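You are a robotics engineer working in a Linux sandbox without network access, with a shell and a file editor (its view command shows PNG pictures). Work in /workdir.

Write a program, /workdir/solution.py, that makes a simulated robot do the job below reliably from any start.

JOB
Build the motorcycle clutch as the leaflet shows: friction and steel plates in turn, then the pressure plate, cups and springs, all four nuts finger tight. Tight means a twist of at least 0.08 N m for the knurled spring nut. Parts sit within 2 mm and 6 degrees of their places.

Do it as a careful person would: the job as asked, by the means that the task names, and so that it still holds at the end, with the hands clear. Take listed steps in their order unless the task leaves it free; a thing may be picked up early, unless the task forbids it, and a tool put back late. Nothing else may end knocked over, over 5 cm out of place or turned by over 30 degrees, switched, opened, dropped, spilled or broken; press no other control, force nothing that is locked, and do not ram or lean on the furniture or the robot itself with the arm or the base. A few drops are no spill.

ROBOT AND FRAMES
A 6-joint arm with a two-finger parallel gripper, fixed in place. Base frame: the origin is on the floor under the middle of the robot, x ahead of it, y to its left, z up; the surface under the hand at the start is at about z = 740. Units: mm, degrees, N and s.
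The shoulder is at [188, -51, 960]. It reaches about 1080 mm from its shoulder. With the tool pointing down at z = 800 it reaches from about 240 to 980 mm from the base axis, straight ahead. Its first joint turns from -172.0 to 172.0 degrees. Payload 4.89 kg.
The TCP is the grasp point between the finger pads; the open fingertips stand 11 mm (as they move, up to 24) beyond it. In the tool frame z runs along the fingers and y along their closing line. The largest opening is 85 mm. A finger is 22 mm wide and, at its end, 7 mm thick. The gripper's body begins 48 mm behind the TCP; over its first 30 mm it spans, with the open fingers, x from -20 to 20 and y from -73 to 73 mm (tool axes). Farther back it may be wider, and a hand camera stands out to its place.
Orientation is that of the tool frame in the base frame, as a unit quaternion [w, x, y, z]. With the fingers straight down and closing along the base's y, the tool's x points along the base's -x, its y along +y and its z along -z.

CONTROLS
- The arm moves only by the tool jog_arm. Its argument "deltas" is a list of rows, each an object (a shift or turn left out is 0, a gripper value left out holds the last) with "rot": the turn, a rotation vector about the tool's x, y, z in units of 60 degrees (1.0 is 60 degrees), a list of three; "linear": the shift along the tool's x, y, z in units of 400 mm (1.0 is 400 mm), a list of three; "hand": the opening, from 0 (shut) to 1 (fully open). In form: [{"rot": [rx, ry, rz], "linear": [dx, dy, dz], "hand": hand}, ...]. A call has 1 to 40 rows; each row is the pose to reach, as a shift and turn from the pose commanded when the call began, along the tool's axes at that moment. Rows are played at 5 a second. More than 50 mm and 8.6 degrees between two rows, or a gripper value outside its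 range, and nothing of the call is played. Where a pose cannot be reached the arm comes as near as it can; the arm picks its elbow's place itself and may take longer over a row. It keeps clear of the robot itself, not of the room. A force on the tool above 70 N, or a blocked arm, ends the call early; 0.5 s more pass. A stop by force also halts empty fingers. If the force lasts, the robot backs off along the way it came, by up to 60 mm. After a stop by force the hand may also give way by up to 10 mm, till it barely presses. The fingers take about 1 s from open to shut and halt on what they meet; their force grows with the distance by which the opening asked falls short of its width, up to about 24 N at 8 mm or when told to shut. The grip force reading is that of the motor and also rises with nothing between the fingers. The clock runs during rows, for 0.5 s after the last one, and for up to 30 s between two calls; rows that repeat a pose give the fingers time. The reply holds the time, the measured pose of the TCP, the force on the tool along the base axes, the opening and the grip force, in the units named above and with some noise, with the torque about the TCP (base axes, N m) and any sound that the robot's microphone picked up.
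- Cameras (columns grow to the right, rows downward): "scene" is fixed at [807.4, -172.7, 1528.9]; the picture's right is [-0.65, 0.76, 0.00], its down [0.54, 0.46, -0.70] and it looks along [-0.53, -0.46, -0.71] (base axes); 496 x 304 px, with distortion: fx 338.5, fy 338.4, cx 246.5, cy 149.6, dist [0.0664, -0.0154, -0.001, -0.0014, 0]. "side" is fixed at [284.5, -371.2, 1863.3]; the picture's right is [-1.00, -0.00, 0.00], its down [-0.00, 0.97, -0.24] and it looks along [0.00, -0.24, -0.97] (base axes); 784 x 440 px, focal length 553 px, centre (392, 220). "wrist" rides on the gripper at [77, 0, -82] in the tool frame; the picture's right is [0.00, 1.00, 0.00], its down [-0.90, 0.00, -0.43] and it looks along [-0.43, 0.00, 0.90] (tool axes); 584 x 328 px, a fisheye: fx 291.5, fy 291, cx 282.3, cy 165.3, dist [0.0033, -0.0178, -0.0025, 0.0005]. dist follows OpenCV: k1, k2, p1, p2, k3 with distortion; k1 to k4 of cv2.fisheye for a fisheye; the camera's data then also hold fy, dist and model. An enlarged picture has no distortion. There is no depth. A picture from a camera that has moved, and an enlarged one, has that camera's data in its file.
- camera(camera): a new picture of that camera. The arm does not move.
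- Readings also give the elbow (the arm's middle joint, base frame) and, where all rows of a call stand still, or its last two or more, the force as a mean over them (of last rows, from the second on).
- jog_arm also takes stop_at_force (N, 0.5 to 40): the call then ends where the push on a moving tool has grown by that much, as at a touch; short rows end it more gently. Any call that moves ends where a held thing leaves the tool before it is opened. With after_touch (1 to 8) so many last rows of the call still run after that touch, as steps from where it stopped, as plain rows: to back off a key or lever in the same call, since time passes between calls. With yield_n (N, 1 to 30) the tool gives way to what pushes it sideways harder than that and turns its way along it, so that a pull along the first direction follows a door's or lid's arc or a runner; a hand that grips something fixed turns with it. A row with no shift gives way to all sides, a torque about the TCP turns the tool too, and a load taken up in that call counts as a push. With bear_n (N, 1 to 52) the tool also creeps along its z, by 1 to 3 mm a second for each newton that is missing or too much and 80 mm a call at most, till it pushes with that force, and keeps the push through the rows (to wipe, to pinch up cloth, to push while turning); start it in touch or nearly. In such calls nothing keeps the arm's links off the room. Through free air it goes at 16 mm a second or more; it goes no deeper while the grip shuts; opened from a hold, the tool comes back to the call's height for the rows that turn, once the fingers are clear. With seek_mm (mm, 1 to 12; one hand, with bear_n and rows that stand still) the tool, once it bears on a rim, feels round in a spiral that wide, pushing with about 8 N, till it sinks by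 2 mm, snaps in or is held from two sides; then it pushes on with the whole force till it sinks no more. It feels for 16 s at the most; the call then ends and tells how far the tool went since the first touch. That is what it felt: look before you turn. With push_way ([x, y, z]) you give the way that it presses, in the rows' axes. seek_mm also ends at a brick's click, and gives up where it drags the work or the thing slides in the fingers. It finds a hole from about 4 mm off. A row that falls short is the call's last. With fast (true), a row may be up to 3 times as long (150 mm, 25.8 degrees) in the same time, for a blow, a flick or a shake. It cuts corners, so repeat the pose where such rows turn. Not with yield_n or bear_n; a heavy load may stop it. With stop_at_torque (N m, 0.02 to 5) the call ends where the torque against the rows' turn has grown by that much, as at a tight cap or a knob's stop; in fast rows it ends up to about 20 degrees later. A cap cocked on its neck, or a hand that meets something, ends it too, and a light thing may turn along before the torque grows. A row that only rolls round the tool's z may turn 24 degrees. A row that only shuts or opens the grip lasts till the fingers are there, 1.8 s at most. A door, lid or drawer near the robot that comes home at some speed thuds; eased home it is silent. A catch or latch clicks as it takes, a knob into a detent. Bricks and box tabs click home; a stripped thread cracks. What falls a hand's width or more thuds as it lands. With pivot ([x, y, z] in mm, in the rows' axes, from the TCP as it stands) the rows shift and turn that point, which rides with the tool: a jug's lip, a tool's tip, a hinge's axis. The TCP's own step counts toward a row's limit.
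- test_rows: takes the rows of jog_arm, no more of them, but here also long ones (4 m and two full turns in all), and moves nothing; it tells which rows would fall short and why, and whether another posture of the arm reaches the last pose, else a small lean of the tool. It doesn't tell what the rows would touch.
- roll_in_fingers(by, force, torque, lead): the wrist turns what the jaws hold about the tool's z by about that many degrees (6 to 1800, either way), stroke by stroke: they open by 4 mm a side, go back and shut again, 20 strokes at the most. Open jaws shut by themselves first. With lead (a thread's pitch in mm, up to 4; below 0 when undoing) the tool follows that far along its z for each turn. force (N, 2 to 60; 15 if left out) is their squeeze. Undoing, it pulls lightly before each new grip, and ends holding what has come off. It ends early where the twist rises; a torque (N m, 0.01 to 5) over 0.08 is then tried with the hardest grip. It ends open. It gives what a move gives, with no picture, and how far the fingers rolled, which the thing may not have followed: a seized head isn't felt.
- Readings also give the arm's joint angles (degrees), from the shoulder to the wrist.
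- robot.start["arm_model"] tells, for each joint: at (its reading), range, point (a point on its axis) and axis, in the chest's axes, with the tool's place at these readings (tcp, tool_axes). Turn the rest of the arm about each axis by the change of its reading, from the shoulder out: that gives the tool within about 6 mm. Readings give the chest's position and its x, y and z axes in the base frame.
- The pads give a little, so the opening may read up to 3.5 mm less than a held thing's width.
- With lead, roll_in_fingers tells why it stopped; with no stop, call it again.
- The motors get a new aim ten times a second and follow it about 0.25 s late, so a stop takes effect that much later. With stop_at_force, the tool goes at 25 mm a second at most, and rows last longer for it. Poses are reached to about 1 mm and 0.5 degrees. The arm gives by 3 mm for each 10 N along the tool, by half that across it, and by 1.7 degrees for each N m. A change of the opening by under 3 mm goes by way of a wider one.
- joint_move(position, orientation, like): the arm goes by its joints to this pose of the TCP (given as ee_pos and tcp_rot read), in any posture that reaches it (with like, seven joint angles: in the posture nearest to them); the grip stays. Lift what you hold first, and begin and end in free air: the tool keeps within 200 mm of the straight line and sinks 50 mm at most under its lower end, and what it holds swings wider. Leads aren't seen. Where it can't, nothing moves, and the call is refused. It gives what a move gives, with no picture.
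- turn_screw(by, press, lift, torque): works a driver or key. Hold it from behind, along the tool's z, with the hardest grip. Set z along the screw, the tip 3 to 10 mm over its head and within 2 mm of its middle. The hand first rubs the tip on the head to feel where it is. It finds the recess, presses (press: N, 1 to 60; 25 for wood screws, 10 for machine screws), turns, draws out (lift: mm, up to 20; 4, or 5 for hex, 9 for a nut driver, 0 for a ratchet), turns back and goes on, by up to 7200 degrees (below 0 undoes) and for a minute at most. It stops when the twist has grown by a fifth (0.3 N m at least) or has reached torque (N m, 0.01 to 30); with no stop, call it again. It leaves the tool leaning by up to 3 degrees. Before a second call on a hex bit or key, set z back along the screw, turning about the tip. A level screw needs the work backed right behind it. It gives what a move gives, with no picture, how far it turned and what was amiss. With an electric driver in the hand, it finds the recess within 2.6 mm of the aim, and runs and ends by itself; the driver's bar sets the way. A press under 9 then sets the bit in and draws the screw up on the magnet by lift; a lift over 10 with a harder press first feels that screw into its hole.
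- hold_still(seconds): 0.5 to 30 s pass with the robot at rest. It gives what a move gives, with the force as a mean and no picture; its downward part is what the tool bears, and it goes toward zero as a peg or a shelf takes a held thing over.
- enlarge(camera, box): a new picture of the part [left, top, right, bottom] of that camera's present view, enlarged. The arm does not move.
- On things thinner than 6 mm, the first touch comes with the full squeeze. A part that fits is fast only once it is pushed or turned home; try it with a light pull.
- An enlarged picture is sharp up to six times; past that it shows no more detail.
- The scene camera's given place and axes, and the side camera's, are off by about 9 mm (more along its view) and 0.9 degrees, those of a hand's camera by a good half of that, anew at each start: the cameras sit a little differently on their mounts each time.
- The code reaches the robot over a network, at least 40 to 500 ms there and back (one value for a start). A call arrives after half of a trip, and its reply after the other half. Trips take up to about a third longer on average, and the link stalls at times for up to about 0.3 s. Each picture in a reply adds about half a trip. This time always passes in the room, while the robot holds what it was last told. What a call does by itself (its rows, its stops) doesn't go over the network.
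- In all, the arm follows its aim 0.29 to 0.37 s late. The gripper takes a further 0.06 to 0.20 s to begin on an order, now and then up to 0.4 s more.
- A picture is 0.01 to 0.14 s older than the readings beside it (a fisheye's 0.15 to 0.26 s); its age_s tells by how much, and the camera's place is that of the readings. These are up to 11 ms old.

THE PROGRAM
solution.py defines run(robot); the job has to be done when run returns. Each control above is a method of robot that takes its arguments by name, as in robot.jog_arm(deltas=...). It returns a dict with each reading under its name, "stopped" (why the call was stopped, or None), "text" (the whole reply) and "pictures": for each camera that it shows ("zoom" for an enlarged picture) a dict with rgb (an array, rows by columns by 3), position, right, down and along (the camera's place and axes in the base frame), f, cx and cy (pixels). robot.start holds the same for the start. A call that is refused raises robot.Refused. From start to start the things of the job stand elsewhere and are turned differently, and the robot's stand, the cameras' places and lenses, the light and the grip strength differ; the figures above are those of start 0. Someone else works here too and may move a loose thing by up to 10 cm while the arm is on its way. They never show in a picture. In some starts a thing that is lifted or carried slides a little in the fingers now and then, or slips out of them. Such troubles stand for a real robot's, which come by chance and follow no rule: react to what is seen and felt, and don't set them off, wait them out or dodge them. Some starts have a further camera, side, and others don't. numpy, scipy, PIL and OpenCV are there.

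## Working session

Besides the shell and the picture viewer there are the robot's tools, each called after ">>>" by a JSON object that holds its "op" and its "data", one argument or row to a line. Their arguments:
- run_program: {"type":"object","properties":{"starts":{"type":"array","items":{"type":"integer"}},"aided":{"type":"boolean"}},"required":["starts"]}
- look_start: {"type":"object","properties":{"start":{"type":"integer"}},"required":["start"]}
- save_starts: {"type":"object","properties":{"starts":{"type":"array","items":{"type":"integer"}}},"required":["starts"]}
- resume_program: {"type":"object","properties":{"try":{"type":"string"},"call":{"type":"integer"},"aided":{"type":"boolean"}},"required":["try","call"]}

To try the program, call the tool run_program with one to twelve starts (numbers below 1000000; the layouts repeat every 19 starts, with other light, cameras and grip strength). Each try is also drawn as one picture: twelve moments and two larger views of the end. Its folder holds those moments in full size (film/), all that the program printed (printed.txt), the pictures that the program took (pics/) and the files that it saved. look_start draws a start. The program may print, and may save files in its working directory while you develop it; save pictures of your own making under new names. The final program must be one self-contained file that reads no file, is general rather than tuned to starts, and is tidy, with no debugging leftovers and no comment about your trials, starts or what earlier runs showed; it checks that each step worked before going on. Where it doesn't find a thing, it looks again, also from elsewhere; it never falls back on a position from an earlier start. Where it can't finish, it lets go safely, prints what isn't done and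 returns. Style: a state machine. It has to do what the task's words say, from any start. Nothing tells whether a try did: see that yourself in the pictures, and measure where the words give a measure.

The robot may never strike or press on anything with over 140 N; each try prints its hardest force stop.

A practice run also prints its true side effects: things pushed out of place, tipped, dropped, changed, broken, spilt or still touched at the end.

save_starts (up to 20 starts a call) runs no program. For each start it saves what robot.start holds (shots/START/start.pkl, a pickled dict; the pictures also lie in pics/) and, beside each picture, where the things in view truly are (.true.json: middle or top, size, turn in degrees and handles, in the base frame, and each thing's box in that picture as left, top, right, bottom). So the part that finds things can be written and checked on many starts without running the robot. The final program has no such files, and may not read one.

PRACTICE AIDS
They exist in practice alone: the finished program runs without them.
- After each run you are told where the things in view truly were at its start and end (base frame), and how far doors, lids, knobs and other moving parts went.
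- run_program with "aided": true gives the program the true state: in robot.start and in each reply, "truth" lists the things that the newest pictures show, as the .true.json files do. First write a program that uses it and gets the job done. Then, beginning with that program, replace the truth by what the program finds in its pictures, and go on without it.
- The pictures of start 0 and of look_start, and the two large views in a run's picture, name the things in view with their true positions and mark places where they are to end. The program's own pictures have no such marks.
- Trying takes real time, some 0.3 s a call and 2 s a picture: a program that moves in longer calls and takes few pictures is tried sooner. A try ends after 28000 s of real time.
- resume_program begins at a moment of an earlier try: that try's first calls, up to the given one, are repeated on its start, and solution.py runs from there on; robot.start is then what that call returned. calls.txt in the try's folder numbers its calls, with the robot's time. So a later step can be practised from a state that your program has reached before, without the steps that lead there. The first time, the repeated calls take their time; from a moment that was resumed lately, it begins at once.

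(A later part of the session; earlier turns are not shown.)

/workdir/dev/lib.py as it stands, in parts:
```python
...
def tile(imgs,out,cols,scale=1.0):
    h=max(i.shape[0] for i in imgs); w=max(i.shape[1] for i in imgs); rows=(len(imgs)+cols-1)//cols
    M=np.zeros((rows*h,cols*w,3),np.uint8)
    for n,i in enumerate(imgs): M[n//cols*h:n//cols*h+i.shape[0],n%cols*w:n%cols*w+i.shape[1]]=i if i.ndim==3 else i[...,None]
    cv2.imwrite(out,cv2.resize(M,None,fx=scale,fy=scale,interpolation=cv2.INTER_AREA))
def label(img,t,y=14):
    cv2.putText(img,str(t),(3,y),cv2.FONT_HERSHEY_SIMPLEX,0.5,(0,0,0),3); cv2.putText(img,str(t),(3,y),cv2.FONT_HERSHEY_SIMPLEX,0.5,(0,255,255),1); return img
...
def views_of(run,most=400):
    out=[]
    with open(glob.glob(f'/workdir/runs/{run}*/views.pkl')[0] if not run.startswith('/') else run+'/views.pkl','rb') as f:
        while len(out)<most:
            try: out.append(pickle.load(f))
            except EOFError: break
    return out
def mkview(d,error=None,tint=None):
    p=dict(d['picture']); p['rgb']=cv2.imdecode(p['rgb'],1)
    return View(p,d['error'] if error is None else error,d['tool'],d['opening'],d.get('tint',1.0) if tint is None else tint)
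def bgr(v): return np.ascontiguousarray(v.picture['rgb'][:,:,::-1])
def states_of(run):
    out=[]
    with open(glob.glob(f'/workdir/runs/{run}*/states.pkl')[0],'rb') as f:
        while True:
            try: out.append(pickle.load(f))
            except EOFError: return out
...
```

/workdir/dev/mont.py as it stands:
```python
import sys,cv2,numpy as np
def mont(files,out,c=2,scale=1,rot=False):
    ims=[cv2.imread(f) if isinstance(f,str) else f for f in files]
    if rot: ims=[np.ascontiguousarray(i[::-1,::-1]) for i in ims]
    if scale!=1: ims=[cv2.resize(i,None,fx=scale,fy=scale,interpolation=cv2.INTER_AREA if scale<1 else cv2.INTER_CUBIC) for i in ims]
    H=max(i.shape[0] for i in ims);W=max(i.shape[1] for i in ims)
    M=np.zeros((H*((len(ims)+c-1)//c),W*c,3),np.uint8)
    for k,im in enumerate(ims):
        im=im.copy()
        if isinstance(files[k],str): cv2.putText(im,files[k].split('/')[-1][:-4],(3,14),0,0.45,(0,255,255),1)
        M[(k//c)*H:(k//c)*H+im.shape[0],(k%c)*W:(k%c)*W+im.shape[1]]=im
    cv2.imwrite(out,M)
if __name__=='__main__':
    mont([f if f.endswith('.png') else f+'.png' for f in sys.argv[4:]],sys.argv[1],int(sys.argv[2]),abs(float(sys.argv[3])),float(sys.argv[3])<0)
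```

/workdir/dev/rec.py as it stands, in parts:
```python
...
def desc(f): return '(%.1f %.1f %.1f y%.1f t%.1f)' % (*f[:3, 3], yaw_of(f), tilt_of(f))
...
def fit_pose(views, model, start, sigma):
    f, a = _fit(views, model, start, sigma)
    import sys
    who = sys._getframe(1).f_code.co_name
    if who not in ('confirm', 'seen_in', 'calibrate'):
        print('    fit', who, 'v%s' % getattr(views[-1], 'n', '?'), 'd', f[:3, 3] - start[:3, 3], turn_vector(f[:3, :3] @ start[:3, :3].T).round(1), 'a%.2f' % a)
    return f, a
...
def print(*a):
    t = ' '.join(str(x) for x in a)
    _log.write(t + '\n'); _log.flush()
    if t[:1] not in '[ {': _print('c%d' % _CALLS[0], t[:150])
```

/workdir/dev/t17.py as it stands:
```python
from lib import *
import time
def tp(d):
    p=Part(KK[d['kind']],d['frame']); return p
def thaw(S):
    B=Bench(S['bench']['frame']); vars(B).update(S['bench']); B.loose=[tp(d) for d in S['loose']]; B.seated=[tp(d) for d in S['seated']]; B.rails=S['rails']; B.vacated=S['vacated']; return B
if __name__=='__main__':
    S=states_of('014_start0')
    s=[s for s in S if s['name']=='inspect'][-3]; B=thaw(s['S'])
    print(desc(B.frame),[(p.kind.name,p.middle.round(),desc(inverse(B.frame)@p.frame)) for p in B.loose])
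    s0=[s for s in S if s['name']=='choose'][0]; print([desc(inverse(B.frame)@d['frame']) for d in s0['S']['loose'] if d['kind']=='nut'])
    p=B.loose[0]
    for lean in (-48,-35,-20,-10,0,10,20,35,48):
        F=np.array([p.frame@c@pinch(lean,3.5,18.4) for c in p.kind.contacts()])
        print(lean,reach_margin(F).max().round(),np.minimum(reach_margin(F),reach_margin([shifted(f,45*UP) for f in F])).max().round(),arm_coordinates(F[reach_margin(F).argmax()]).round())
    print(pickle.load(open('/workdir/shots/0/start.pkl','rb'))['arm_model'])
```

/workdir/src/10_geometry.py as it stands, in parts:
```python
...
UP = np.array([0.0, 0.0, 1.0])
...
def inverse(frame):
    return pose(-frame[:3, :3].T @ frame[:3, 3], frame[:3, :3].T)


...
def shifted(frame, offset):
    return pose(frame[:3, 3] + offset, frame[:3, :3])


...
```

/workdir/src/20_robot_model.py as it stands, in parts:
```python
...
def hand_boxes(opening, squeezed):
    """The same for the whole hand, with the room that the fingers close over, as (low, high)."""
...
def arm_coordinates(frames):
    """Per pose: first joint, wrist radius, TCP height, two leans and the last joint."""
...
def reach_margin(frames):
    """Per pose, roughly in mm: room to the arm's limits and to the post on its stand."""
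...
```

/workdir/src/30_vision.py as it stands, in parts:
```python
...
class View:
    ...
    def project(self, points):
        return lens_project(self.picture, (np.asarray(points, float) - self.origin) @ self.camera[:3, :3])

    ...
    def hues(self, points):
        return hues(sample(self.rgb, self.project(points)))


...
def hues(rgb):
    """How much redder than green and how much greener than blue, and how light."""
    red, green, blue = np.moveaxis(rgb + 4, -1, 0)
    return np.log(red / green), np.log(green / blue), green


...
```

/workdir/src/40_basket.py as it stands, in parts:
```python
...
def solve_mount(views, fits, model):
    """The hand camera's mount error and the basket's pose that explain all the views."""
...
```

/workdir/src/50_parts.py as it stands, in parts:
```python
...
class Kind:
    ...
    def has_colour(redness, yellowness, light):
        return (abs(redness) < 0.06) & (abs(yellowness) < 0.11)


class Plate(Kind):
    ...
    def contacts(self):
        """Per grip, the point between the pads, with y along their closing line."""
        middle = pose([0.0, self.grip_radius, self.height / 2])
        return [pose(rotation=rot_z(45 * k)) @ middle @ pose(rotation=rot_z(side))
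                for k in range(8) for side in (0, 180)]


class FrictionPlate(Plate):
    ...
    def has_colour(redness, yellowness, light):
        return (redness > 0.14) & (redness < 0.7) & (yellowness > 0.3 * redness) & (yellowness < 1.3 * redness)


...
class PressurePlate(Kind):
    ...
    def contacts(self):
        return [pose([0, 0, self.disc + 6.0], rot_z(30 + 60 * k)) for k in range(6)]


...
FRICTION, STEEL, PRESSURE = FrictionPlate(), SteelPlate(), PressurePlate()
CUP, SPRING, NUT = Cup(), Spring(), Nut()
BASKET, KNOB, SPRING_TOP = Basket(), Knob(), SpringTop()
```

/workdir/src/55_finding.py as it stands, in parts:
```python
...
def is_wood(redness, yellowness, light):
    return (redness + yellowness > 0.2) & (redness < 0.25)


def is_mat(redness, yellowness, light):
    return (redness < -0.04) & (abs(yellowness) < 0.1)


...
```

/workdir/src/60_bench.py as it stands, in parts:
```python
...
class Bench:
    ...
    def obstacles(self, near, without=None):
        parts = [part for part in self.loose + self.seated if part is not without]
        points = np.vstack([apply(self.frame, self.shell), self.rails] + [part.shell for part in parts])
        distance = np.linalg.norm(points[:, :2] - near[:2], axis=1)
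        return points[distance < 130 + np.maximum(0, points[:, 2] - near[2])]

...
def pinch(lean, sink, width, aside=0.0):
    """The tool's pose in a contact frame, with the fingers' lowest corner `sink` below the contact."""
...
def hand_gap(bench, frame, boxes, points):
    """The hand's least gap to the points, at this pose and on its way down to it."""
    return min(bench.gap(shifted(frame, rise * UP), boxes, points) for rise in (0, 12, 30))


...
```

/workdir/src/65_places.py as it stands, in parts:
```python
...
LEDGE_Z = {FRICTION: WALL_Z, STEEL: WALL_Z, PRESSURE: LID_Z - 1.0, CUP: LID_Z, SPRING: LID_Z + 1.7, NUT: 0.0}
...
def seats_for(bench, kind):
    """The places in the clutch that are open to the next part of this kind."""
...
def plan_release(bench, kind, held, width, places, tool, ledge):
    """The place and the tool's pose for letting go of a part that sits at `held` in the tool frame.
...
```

>>> {"op": "run_program", "data": {
  "starts": [20,22,23,24],
  "aided": true
}}

```text
start 20: the program ran to its end; ended at 366 s after 200 calls; force stops 1, the hardest at 89 N; side effects: none; picture: runs/020_start20/film.png
truly, at the start (base frame, mm): friction plate middle [445.0, -427.0, 755.0], turned 180.0 degrees; steel clutch plate middle [65.0, -427.0, 754.0], turned -177.0 degrees; friction plate middle [445.0, -597.0, 755.0], turned 176.0 degrees; steel clutch plate middle [65.0, -597.0, 754.0], turned 178.0 degrees; friction plate middle [605.0, -416.0, 755.0], turned -177.0 degrees; steel clutch plate middle [-105.0, -427.0, 754.0], turned -179.0 degrees; friction plate middle [615.0, -597.0, 755.0], turned 177.0 degrees; pressure plate middle [51.0, -455.0, 766.0], turned -131.0 degrees; spring cup middle [286.0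, -465.0, 750.0], turned -97.0 degrees; clutch spring middle [340.0, -575.0, 755.0], turned -47.0 degrees; spring cup middle [248.0, -410.0, 750.0], turned 139.0 degrees; clutch spring middle [242.0, -357.0, 755.0], turned 8.0 degrees; spring cup middle [188.0, -681.0, 750.0], turned 105.0 degrees; clutch spring middle [292.0, -346.0, 755.0], turned -9.0 degrees; spring cup middle [306.0, -697.0, 750.0], turned 101.0 degrees; clutch spring middle [169.0, -475.0, 755.0], turned 85.0 degrees
truly, at the end (base frame, mm): friction plate middle [445.0, -427.0, 755.0], turned 180.0 degrees; steel clutch plate middle [65.0, -427.0, 754.0], turned -177.0 degrees; friction plate middle [445.0, -597.0, 755.0], turned 176.0 degrees; steel clutch plate middle [65.0, -597.0, 754.0], turned 178.0 degrees; friction plate middle [605.0, -416.0, 755.0], turned -177.0 degrees; steel clutch plate middle [-105.0, -427.0, 754.0], turned -179.0 degrees; friction plate middle [615.0, -597.0, 755.0], turned 177.0 degrees; pressure plate middle [51.0, -455.0, 766.0], turned -131.0 degrees; spring cup middle [233.0, -487.0, 750.0], turned -145.0 degrees; clutch spring middle [340.0, -575.0, 755.0], turned -47.0 degrees; spring cup middle [228.0, -431.0, 750.0], turned 125.0 degrees; clutch spring middle [237.0, -373.0, 748.0], turned -61.0 degrees; spring cup middle [207.0, -617.0, 801.0], turned -121.0 degrees; clutch spring middle [306.0, -389.0, 748.0], turned 61.0 degrees; spring cup middle [283.0, -597.0, 782.0], turned -55.0 degrees; clutch spring middle [186.0, -463.0, 748.0], turned 122.0 degrees
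c200 not done: friction plate, steel plate, friction plate, steel plate, friction plate, steel plate, friction plate, pressure plate, cup, cup, cup, cup, s
c200 END t366 seated 0 cpu 85 wall 335

start 22: the program ran to its end; ended at 332 s after 208 calls; force stops 0; side effects: none; picture: runs/020_start22/film.png
truly, at the start (base frame, mm): friction plate middle [445.0, -477.0, 755.0], turned 180.0 degrees; steel clutch plate middle [65.0, -477.0, 754.0], turned -177.0 degrees; friction plate middle [445.0, -647.0, 755.0], turned 176.0 degrees; steel clutch plate middle [65.0, -647.0, 754.0], turned 178.0 degrees; friction plate middle [615.0, -477.0, 755.0], turned -175.0 degrees; steel clutch plate middle [-90.0, -478.0, 754.0], turned -177.0 degrees; friction plate middle [615.0, -647.0, 755.0], turned 177.0 degrees; pressure plate middle [75.0, -457.0, 766.0], turned 168.0 degrees; spring cup middle [339.0, -560.0, 750.0], turned -81.0 degrees; clutch spring middle [168.0, -641.0, 755.0], turned -31.0 degrees; spring cup middle [226.0, -489.0, 750.0], turned 158.0 degrees; clutch spring middle [335.0, -496.0, 755.0], turned -169.0 degrees; spring cup middle [262.0, -410.0, 750.0], turned -82.0 degrees; clutch spring middle [331.0, -376.0, 755.0], turned -47.0 degrees; spring cup middle [292.0, -497.0, 750.0], turned 50.0 degrees; clutch spring middle [167.0, -686.0, 755.0], turned -23.0 degrees
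truly, at the end (base frame, mm): friction plate middle [445.0, -477.0, 755.0], turned 180.0 degrees; steel clutch plate middle [65.0, -477.0, 754.0], turned -177.0 degrees; friction plate middle [445.0, -647.0, 755.0], turned 176.0 degrees; steel clutch plate middle [65.0, -647.0, 754.0], turned 178.0 degrees; friction plate middle [615.0, -477.0, 755.0], turned -175.0 degrees; steel clutch plate middle [-90.0, -478.0, 754.0], turned -177.0 degrees; friction plate middle [615.0, -647.0, 755.0], turned 177.0 degrees; pressure plate middle [75.0, -457.0, 766.0], turned 168.0 degrees; spring cup middle [205.0, -508.0, 750.0], turned -122.0 degrees; clutch spring middle [168.0, -641.0, 755.0], turned -31.0 degrees; spring cup middle [225.0, -486.0, 750.0], turned 155.0 degrees; clutch spring middle [359.0, -563.0, 748.0], turned 129.0 degrees; spring cup middle [252.0, -499.0, 750.0], turned -50.0 degrees; clutch spring middle [225.0, -442.0, 748.0], turned -70.0 degrees; spring cup middle [291.0, -504.0, 750.0], turned 56.0 degrees; clutch spring middle [234.0, -630.0, 780.0], turned 120.0 degrees
c208 not done: friction plate, steel plate, friction plate, steel plate, friction plate, steel plate, friction plate, pressure plate, cup, cup, cup, cup, s
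c208 END t332 seated 0 cpu 69 wall 309

start 23: the program ran to its end; ended at 369 s after 223 calls; force stops 1, the hardest at 70 N; side effects: none; picture: runs/020_start23/film.png
truly, at the start (base frame, mm): friction plate middle [395.0, -527.0, 755.0], turned 180.0 degrees; steel clutch plate middle [15.0, -527.0, 754.0], turned -177.0 degrees; friction plate middle [395.0, -697.0, 755.0], turned 176.0 degrees; steel clutch plate middle [15.0, -697.0, 754.0], turned 178.0 degrees; friction plate middle [555.0, -502.0, 754.0], turned -177.0 degrees; steel clutch plate middle [-155.0, -527.0, 754.0], turned -179.0 degrees; friction plate middle [565.0, -697.0, 755.0], turned 177.0 degrees; pressure plate middle [-207.0, -565.0, 766.0], turned -131.0 degrees; spring cup middle [131.0, -547.0, 750.0], turned -130.0 degrees; clutch spring middle [262.0, -789.0, 755.0], turned -87.0 degrees; spring cup middle [281.0, -523.0, 750.0], turned -148.0 degrees; clutch spring middle [98.0, -432.0, 755.0], turned -139.0 degrees; spring cup middle [170.0, -443.0, 750.0], turned 56.0 degrees; clutch spring middle [218.0, -465.0, 755.0], turned 149.0 degrees; spring cup middle [194.0, -567.0, 750.0], turned -113.0 degrees; clutch spring middle [119.0, -606.0, 755.0], turned 78.0 degrees
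truly, at the end (base frame, mm): friction plate middle [397.0, -527.0, 755.0], turned -180.0 degrees; steel clutch plate middle [15.0, -527.0, 754.0], turned -177.0 degrees; friction plate middle [395.0, -697.0, 755.0], turned 176.0 degrees; steel clutch plate middle [15.0, -697.0, 754.0], turned 178.0 degrees; friction plate middle [555.0, -502.0, 754.0], turned -177.0 degrees; steel clutch plate middle [-155.0, -527.0, 754.0], turned -179.0 degrees; friction plate middle [565.0, -697.0, 755.0], turned 177.0 degrees; pressure plate middle [-207.0, -565.0, 766.0], turned -131.0 degrees; spring cup middle [124.0, -546.0, 750.0], turned -127.0 degrees; clutch spring middle [254.0, -739.0, 799.0], turned -140.0 degrees; spring cup middle [298.0, -478.0, 751.0], turned -23.0 degrees; clutch spring middle [121.0, -470.0, 748.0], turned -106.0 degrees; spring cup middle [271.0, -495.0, 750.0], turned 132.0 degrees; clutch spring middle [185.0, -468.0, 748.0], turned -118.0 degrees; spring cup middle [143.0, -567.0, 751.0], turned 5.0 degrees; clutch spring middle [20.0, -668.0, 752.0], turned 68.0 degrees
c223 not done: friction plate, steel plate, friction plate, steel plate, friction plate, steel plate, friction plate, pressure plate, cup, cup, cup, cup, s
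c223 END t369 seated 0 cpu 51 wall 320

start 24: the program ran to its end; ended at 313 s after 198 calls; force stops 0; side effects: cl nut1 on the floor; picture: runs/020_start24/film.png
truly, at the start (base frame, mm): friction plate middle [545.0, -577.0, 755.0], turned 180.0 degrees; steel clutch plate middle [165.0, -577.0, 754.0], turned -177.0 degrees; friction plate middle [545.0, -747.0, 755.0], turned 176.0 degrees; steel clutch plate middle [165.0, -748.0, 754.0], turned 179.0 degrees; friction plate middle [741.0, -571.0, 755.0], turned -176.0 degrees; steel clutch plate middle [4.0, -573.0, 754.0], turned -179.0 degrees; friction plate middle [715.0, -747.0, 755.0], turned 177.0 degrees; pressure plate middle [93.0, -722.0, 766.0], turned -90.0 degrees; spring cup middle [386.0, -630.0, 750.0], turned -120.0 degrees; clutch spring middle [428.0, -622.0, 755.0], turned -4.0 degrees; spring cup middle [383.0, -565.0, 750.0], turned -41.0 degrees; clutch spring middle [298.0, -593.0, 755.0], turned 179.0 degrees; spring cup middle [377.0, -842.0, 750.0], turned 147.0 degrees; clutch spring middle [106.0, -477.0, 755.0], turned -50.0 degrees; spring cup middle [440.0, -480.0, 750.0], turned 91.0 degrees; clutch spring middle [285.0, -522.0, 755.0], turned 110.0 degrees
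truly, at the end (base frame, mm): friction plate middle [545.0, -577.0, 755.0], turned -180.0 degrees; steel clutch plate middle [165.0, -577.0, 754.0], turned -177.0 degrees; friction plate middle [545.0, -747.0, 755.0], turned 176.0 degrees; steel clutch plate middle [165.0, -748.0, 754.0], turned 179.0 degrees; friction plate middle [741.0, -571.0, 755.0], turned -176.0 degrees; steel clutch plate middle [4.0, -573.0, 754.0], turned -179.0 degrees; friction plate middle [715.0, -747.0, 755.0], turned 177.0 degrees; pressure plate middle [93.0, -722.0, 766.0], turned -90.0 degrees; spring cup middle [407.0, -628.0, 750.0], turned -117.0 degrees; clutch spring middle [451.0, -617.0, 748.0], turned -77.0 degrees; spring cup middle [364.0, -607.0, 750.0], turned 140.0 degrees; clutch spring middle [286.0, -594.0, 755.0], turned -170.0 degrees; spring cup middle [375.0, -792.0, 801.0], turned -141.0 degrees; clutch spring middle [218.0, -501.0, 751.0], turned 25.0 degrees; spring cup middle [468.0, -533.0, 753.0], turned -16.0 degrees; clutch spring middle [367.0, -535.0, 755.0], turned 111.0 degrees
c198 not done: friction plate, steel plate, friction plate, steel plate, friction plate, steel plate, friction plate, pressure plate, cup, cup, cup, cup, s
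c198 END t313 seated 0 cpu 51 wall 282
```

```bash
cd /workdir/dev; python3 - <<'E'
from lib import *
ims=[]
for s in (20,22,23,24):
    D=views_of('020_start%d'%s)
    for i,d in enumerate(D):
        if d['tag'].startswith('fall') and not D[i-1]['tag'].startswith('fall'):
            v=mkview(d); im=bgr(v).copy(); c=v.project(d['point']).astype(int); cv2.drawMarker(im,tuple(c.tolist()),(255,0,255),cv2.MARKER_CROSS,14,2)
            for p in d['state']['loose']:
                if p['kind'] in('cup','spring','nut'): cv2.drawMarker(im,tuple(v.project(p['frame'][:3,3]).astype(int).tolist()),(0,0,255),cv2.MARKER_TILTED_CROSS,14,2)
            im=cv2.resize(im[:480],None,fx=0.46,fy=0.46,interpolation=cv2.INTER_AREA)
            ims.append(label(im,'s%d v%d %s %s'%(s,d['n'],d['state']['part']['kind'],d['tag'][5:])))
print(len(ims)); tile(ims,'../v/a.png',7,1)
E
grep -h -B1 -A1 "trouble" ../runs/020_*/log.txt | cut -c1-150 | head -40
```

```text
37
    fit pick v38 d [-0.11  0.05 -0.11] [-0.1  0.   0. ] a0.83
   trouble the fingers met something on the way to the cup
[c120 t218] pick lean 0 sq 1 open 27.6 low 0
--
    fit pick v52 d [ 0.17 -0.11  0.31] [-0.1 -0.1 -0. ] a0.87
   trouble the fingers met something on the way to the nut
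[c180 t304] pick lean 0 sq 1 open 38.0 low 0
--
    fit pick v38 d [-0.02  0.03  0.04] [-0.   0.1 -0. ] a0.00
   trouble the spring is not where it was
[c111 t189] pick lean 0 sq 1 open 30.4 low 0
```

View /workdir/v/a.png

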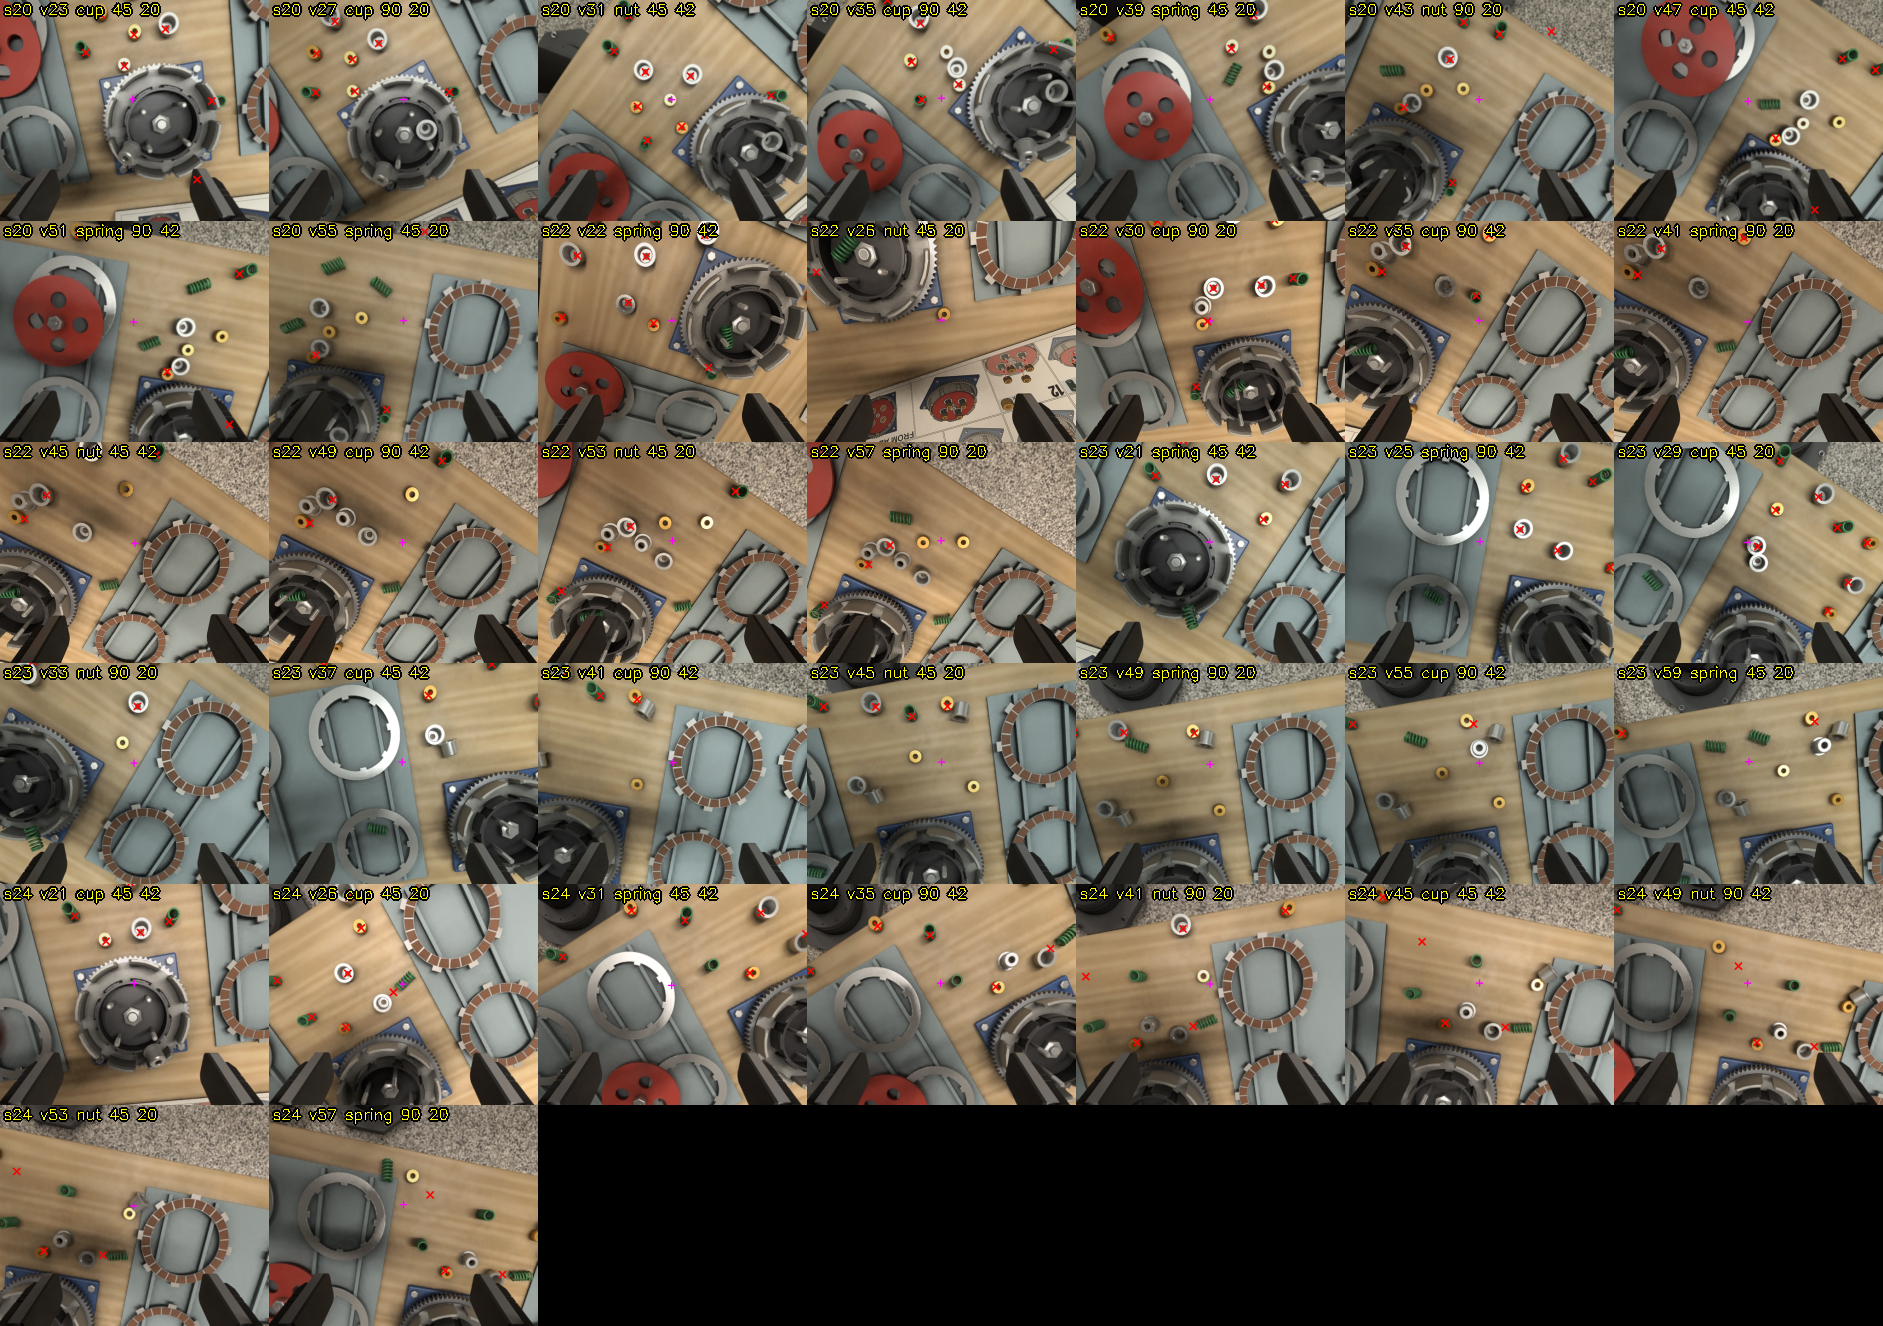

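```bash
cd /workdir/dev; python3 - <<'E'
from lib import *
ims=[]
for run,n in (('020_start20',47),('020_start22',53),('020_start23',37),('020_start24',45),('019_start12',94),('019_start18',108)):
    d=views_of(run,n+1)[n]; v=mkview(d); r,y,l=hues(v.rgb)
    im=np.clip(v.rgb[:,:,::-1],0,255).astype(np.uint8)
    m=np.full(im.shape,40,np.uint8)
    m[is_wood(r,y,l)]=(60,90,120); m[is_mat(r,y,l)]=(120,90,60); m[PRESSURE.has_colour(r,y,l)]=(0,0,140)
    m[CUP.has_colour(r,y,l)]=255; m[SPRING.has_colour(r,y,l)]=(0,255,0); m[NUT.has_colour(r,y,l)]=(0,220,255)
    ims+=[label(im[:440].copy(),run[4:]+' %d'%n),m[:440]]
tile(ims,'../v/a.png',4,0.8)
E
```

```text
(no output)
```

View /workdir/v/a.png

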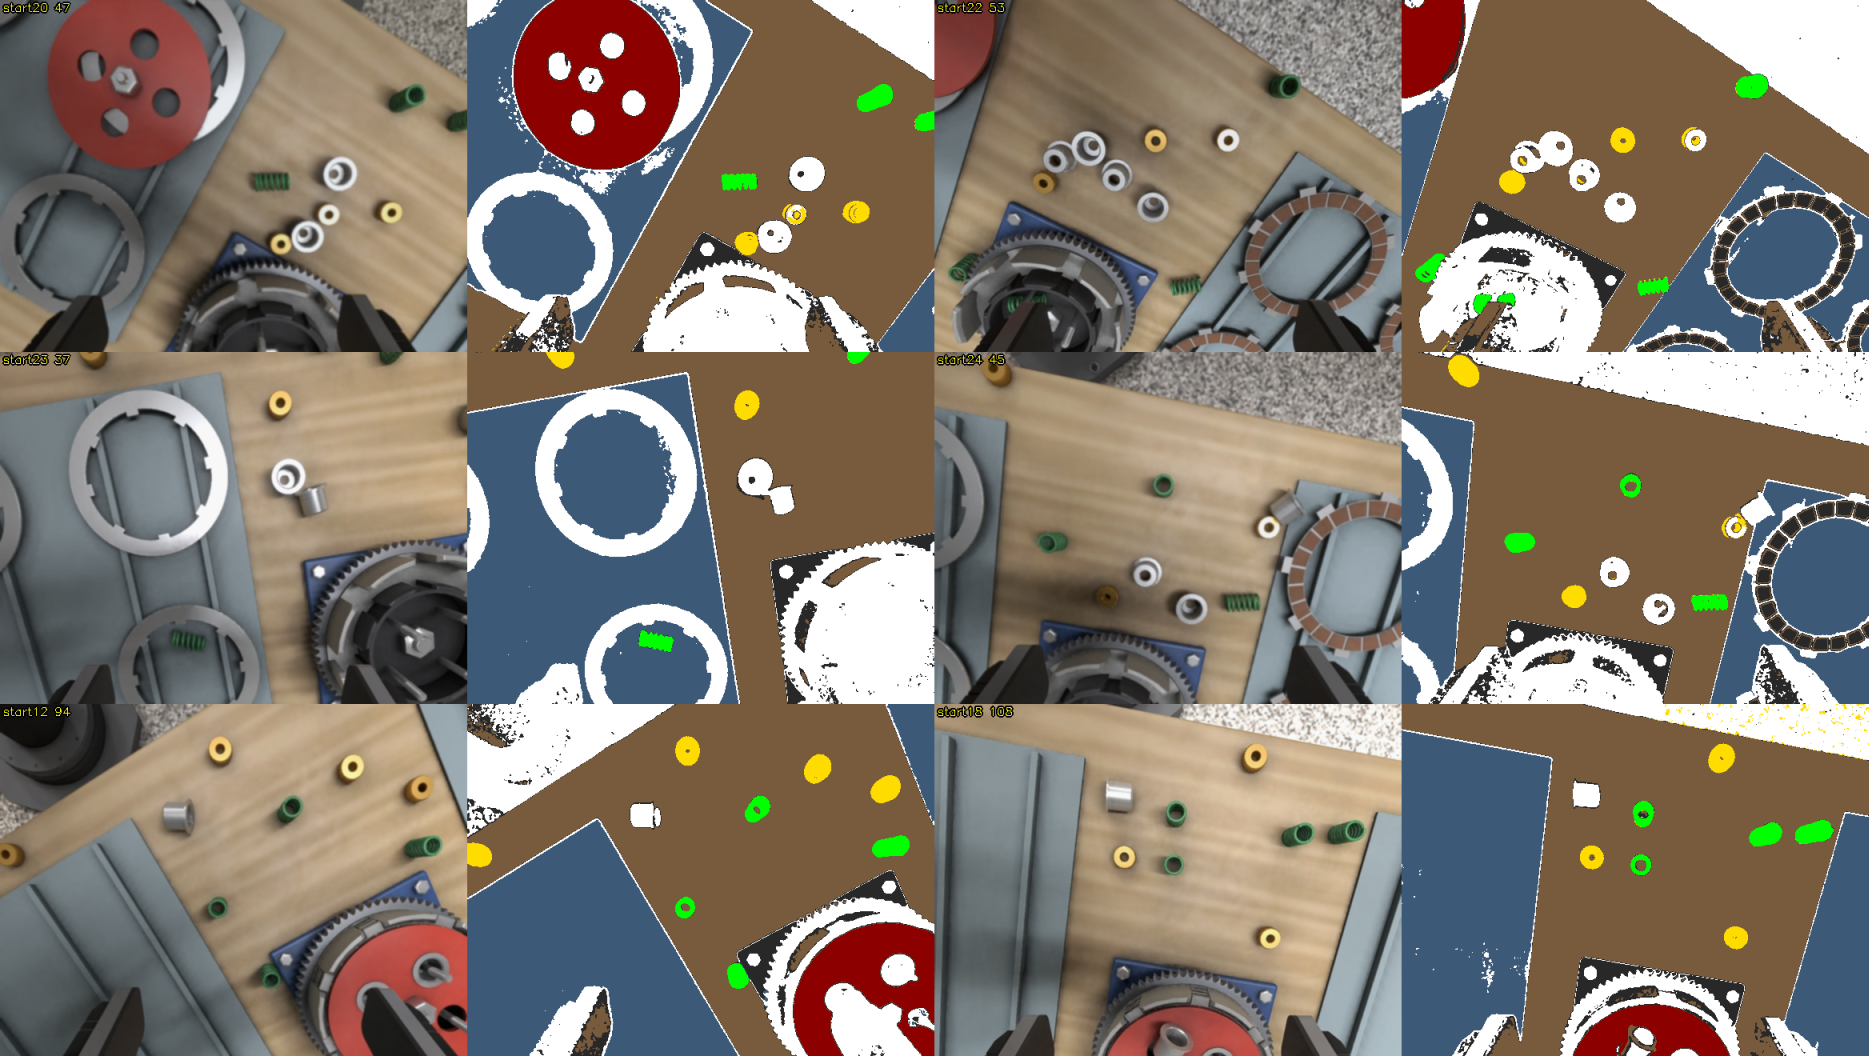

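```bash
cd /workdir/dev; python3 - <<'E'
from t17 import *
S=states_of('019_start15'); s=[s for s in S if s['name']=='pick'][-1]; B=thaw(s['S'])
p=[p for p in B.loose if p.kind is PRESSURE][0]; print(desc(inverse(B.frame)@p.frame),desc(B.frame))
for c in p.kind.contacts():
    g=c@pinch(0,4.5,18.7); f=p.frame@g
    boxes=hand_boxes(18.7+12,18.7)
    print(arm_coordinates(f).round(),reach_margin(f).round(),reach_margin(shifted(f,45*UP)).round(),hand_gap(B,f,boxes,B.obstacles(f[:3,3],p)),plan_release(B,PRESSURE,inverse(g),18.7,seats_for(B,PRESSURE),f,B.z+LEDGE_Z[PRESSURE]) is not None)
print([desc(inverse(B.frame)@v) for v in B.vacated])
D=views_of('019_start14',30); vs=[mkview(d,np.eye(4)) for d in D[1:12]]
print([d['tag'] for d in D])
basket=D[1]['state']['bench']['frame']; views=[];fits=[]; err=np.eye(4)
for d in D[1:12]:
    v=mkview(d); fit,a=fit_pose([v],BASKET,basket,[5,5,6,.8,.8,1.5]); m=None
    if a>0.6:
        views.append(v); fits.append(fit); err,basket,m=solve_mount(views,fits,BASKET)
    print(desc(fit),round(a,2),m)
E
```

```text
(-190.3 163.4 12.5 y93.2 t0.2) (204.9 -739.9 739.9 y0.0 t0.0)
[[-108.  563.  783.   -0.    0.  129.]] [-1.] [-6.] 7.9932096809495015 False
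[[-108.  563.  783.   -0.    0.   69.]] [-1.] [-6.] 8.0 True
[[-108.  563.  783.   -0.    0.    9.]] [-1.] [-6.] 7.852002028711792 False
[[-108.  563.  783.   -0.    0.  -51.]] [-1.] [-6.] 7.993209680949583 False
[[-108.  563.  783.   -0.    0. -111.]] [-1.] [-6.] 8.0 True
[[-108.  563.  783.   -0.    0. -171.]] [-6.] [-6.] 7.852002028711774 False
['(189.8 -7.3 13.3 y41.0 t0.1)', '(-190.0 -6.8 13.2 y43.0 t0.2)', '(190.1 162.8 13.0 y-0.0 t0.1)', '(189.9 -7.8 13.3 y41.1 t0.1)', '(-189.8 163.4 13.2 y3.0 t0.3)', '(360.0 -7.3 12.9 y42.0 t0.0)', '(189.8 162.5 13.2 y0.3 t0.1)', '(376.5 158.5 13.1 y4.4 t0.0)']
['find_basket', 'calibrate', 'calibrate', 'calibrate', 'calibrate', 'calibrate', 'calibrate', 'calibrate', 'calibrate', 'calibrate', 'calibrate', 'calibrate', 'find_basket', 'calibrate', 'calibrate', 'calibrate', 'calibrate', 'calibrate', 'calibrate', 'calibrate', 'calibrate', 'calibrate', 'calibrate', 'calibrate', 'calibrate', 'survey', 'survey', 'survey', 'survey', 'survey']
(304.3 -639.1 736.7 y-0.5 t0.4) 0.92 0.1562952295789892
(304.4 -639.6 736.7 y-0.5 t0.1) 0.91 0.18035962806389236
(263.4 -443.5 1435.4 y-2.7 t0.2) 0.35 None
(269.9 -448.5 1440.6 y-0.3 t0.0) 0.1 None
(270.2 -454.6 1439.7 y1.7 t0.3) 0.07 None
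(263.4 -443.4 1428.0 y-0.5 t0.1) 0.2 None
(264.6 -453.0 1422.8 y0.7 t0.3) 0.17 None
(278.5 -446.4 1443.5 y-0.2 t0.7) 0.22 None
(266.0 -441.8 1424.2 y-0.7 t0.8) 0.16 None
(270.4 -439.1 1434.0 y0.6 t0.4) 0.39 None
(265.7 -457.5 1431.4 y1.2 t0.5) 0.26 None
```

```bash
cd /workdir; wc -l src/*.py dev/*.py; cat src/10_geometry.py src/20_robot_model.py
```

```text
    99 src/10_geometry.py
    88 src/20_robot_model.py
   290 src/30_vision.py
   123 src/40_basket.py
   197 src/50_parts.py
   243 src/55_finding.py
   235 src/60_bench.py
    77 src/65_places.py
   183 src/70_arm.py
   452 src/80_job.py
    64 dev/base.py
    26 dev/e1.py
    33 dev/e2.py
    18 dev/e3.py
    64 dev/e4.py
    30 dev/e5.py
     7 dev/ed.py
    55 dev/geo.py
     8 dev/inj1.py
    23 dev/inj2.py
    35 dev/inj3.py
    17 dev/k1.py
    16 dev/k2.py
    20 dev/kin.py
    54 dev/lib.py
    30 dev/m1.py
    24 dev/m2.py
    20 dev/m3.py
    41 dev/m4.py
    14 dev/mont.py
   104 dev/rec.py
    16 dev/sv.py
     8 dev/t1.py
    26 dev/t10.py
    21 dev/t11.py
    14 dev/t12.py
    11 dev/t13.py
     8 dev/t14.py
    17 dev/t15.py
    13 dev/t16.py
    16 dev/t17.py
     7 dev/t18.py
    19 dev/t19.py
    11 dev/t2.py
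     8 dev/t20.py
    43 dev/t21.py
    13 dev/t22.py
     8 dev/t23.py
    11 dev/t24.py
    48 dev/t25.py
    15 dev/t26.py
    34 dev/t3.py
    22 dev/t4.py
     6 dev/t5.py
    13 dev/t6.py
     9 dev/t7.py
    19 dev/t8.py
    23 dev/t9.py
  3149 total
"""Builds the motorcycle clutch: plates, pressure plate, cups, springs and nuts.

The hand camera is calibrated on the clutch basket; every part is then found by fitting its
edges in enlarged pictures, on the bench, in the fingers and again in its place.
Units are mm, degrees, N and N m; poses are 4 x 4 matrices in the base frame.
"""
import copy
import itertools

import cv2
import numpy as np
from scipy.optimize import least_squares
from scipy.spatial import cKDTree
from scipy.spatial.transform import Rotation

UP = np.array([0.0, 0.0, 1.0])
ROUGH_BENCH_Z = 740.0


class Trouble(Exception):
    """A step did not work; the state machine looks again and has another go."""


# ---------------------------------------------------------------- geometry

def turn(vector):
    return Rotation.from_rotvec(vector, degrees=True).as_matrix()


def turn_vector(matrix):
    return Rotation.from_matrix(matrix).as_rotvec(degrees=True)


def rot_z(angle):
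    return turn([0.0, 0.0, angle])


def heading(angle):
    return np.array([np.cos(np.radians(angle)), np.sin(np.radians(angle)), 0.0])


def bearing(vector):
    return float(np.degrees(np.arctan2(vector[1], vector[0])))


def wrap(angle, period=360.0):
    return (angle + period / 2) % period - period / 2


def pose(position=(0.0, 0.0, 0.0), rotation=None):
    frame = np.eye(4)
    frame[:3, 3] = position
    if rotation is not None:
        frame[:3, :3] = rotation
    return frame


def inverse(frame):
    return pose(-frame[:3, :3].T @ frame[:3, 3], frame[:3, :3].T)


def apply(frame, points):
    return np.asarray(points, float) @ frame[:3, :3].T + frame[:3, 3]


def shifted(frame, offset):
    return pose(frame[:3, 3] + offset, frame[:3, :3])


def nudged(frame, step):
    """The pose after a step: a shift and a turn about its own origin, both in base axes."""
    return pose(frame[:3, 3] + step[:3], turn(step[3:]) @ frame[:3, :3])


def step_between(a, b):
    return np.r_[b[:3, 3] - a[:3, 3], turn_vector(b[:3, :3] @ a[:3, :3].T)]


def tilt_of(frame):
    return float(np.degrees(np.arccos(np.clip(frame[2, 2], -1, 1))))


def yaw_of(frame):
    return bearing([frame[0, 0] + frame[1, 1], frame[1, 0] - frame[0, 1]])


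def span(a, b):
    """Horizontal distance between two points."""
    return float(np.hypot(a[0] - b[0], a[1] - b[1]))


def between(a, b, share):
    rotation = a[:3, :3] @ turn(turn_vector(a[:3, :3].T @ b[:3, :3]) * share)
    return pose(a[:3, 3] + (b[:3, 3] - a[:3, 3]) * share, rotation)


def tool_down(yaw, lean=0.0):
    """Tool axes with the fingers down, closing across `yaw`, leaning about the closing line."""
    return rot_z(yaw) @ np.diag([-1.0, 1.0, -1.0]) @ turn([0.0, lean, 0.0])


# ---------------------------------------------------------------- the robot's shape and reach

SHOULDER = np.array([60.0, 0.0, 960.0])
UPPER_ARM, FOREARM, SIDE_OFFSET, WRIST_OFFSET, TOOL_LENGTH = 425.0, 392.0, 134.0, 100.0, 242.0
POST = np.array([-97.0, -168.0])
MAX_OPENING, FINGER_HALF = 85.0, 11.0


def tip_length(opening):
    """How far the fingertips stand beyond the TCP."""
    return 11.0 + np.sqrt(57.5 ** 2 - (opening / 2 - 5.5) ** 2) - 44.1


def finger_boxes(opening):
    """The gripper as boxes (half width, inner y, outer y, near z, far z) of its +y side."""
    y, tip = opening / 2, tip_length(opening)
    return [(11.0, y, y + 7.5, tip - 38, tip),
            (8.0, y, y + 15.0, tip - 38, tip - 6),
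            (20.0, max(y - 8, 0.0), y + 24.0, tip - 60, tip - 36),
            (15.0, y, 0.5 * y + 52.0, tip - 85, tip - 43)]


def hand_boxes(opening, squeezed):
    """The same for the whole hand, with the room that the fingers close over, as (low, high)."""
    reach = tip_length(squeezed) - tip_length(opening)
    boxes = [[(-half, min(inner, squeezed / 2), near), (half, outer, far + reach)]
             for half, inner, outer, near, far in finger_boxes(opening)]
    return np.array(boxes + [[(-38, -73, -80), (38, 73, -48)], [(50, -30, -115), (105, 30, -65)],
                             [(-65, -65, -310), (65, 65, -80)]], float)


def box_corners(boxes):
    """The corners of the boxes and of their mirror images in y."""
    corners = np.array([corner for box in boxes for corner in itertools.product(*box.T)])
    return np.vstack([corners, corners * [1, -1, 1]])


def arm_coordinates(frames):
    """Per pose: first joint, wrist radius, TCP height, two leans and the last joint."""
    frames = np.asarray(frames).reshape(-1, 4, 4)
    x, z = frames[:, :3, 0], frames[:, :3, 2]
    wrist = frames[:, :3, 3] - z * TOOL_LENGTH - SHOULDER
    radius = np.sqrt(np.maximum(wrist[:, 0] ** 2 + wrist[:, 1] ** 2 - SIDE_OFFSET ** 2, 1.0))
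    first = np.arctan2(wrist[:, 1], wrist[:, 0]) - np.arctan2(SIDE_OFFSET, radius)
    outward = np.stack([np.cos(first), np.sin(first), 0 * first], 1)
    left = np.cross(UP, outward)
    link = np.cross(z, left)
    link /= np.linalg.norm(link, axis=1, keepdims=True)
    pitch = np.arctan2(link[:, 2], (link * outward).sum(1))
    roll = np.arcsin(np.clip((z * left).sum(1), -1, 1))
    last = np.arctan2((np.cross(x, link) * z).sum(1), -(link * x).sum(1))
    return np.stack([np.degrees(first), radius, frames[:, 2, 3],
                     np.degrees(pitch), np.degrees(roll), np.degrees(last)], 1)


def frames_from(coordinates):
    """The inverse of arm_coordinates."""
    first, radius, height, pitch, roll, last = np.atleast_2d(coordinates).T
    base = Rotation.from_euler('z', first[:, None], degrees=True).as_matrix()
    hand = Rotation.from_euler('YXZ', np.stack([-pitch, -roll, last], 1), degrees=True).as_matrix()
    frames = np.tile(np.eye(4), (len(first), 1, 1))
    frames[:, :3, :3] = base @ tool_down(0) @ hand
    frames[:, :3, 3] = (SHOULDER + base[:, :, 0] * radius[:, None] + base[:, :, 1] * SIDE_OFFSET
                        + frames[:, :3, 2] * TOOL_LENGTH)
    frames[:, 2, 3] = height
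    return frames


def reach_margin(frames):
    """Per pose, roughly in mm: room to the arm's limits and to the post on its stand."""
    frames = np.asarray(frames).reshape(-1, 4, 4)
    first, radius, height, pitch, _, last = arm_coordinates(frames).T
    out = radius - WRIST_OFFSET * np.cos(np.radians(pitch))
    up = (height - frames[:, 2, 2] * TOOL_LENGTH - SHOULDER[2]
          - WRIST_OFFSET * np.sin(np.radians(pitch)))
    distance = np.hypot(out, up)
    cosine = (UPPER_ARM ** 2 + distance ** 2 - FOREARM ** 2) / (2 * UPPER_ARM * distance)
    elbow = UPPER_ARM * np.cos(np.arctan2(up, out) + np.arccos(np.clip(cosine, -1, 1)))
    share = np.linspace(0, 1, 15)
    along = elbow[:, None] + (out - elbow)[:, None] * share
    post = POST - SHOULDER[:2]
    c, s = np.cos(np.radians(first))[:, None], np.sin(np.radians(first))[:, None]
    gap = np.hypot(post[0] * c + post[1] * s - along, post[1] * c - post[0] * s - 7.0)
    past_post = (gap - 102.0 - 10.0 * np.minimum(1, 8 * share)).min(1)
    return np.min([past_post, UPPER_ARM + FOREARM - 7.0 - distance, out - 160.0,
                   2 * (168.0 - abs(last)), 5 * (first + 142.0), 5 * (165.0 - first)], 0)
```

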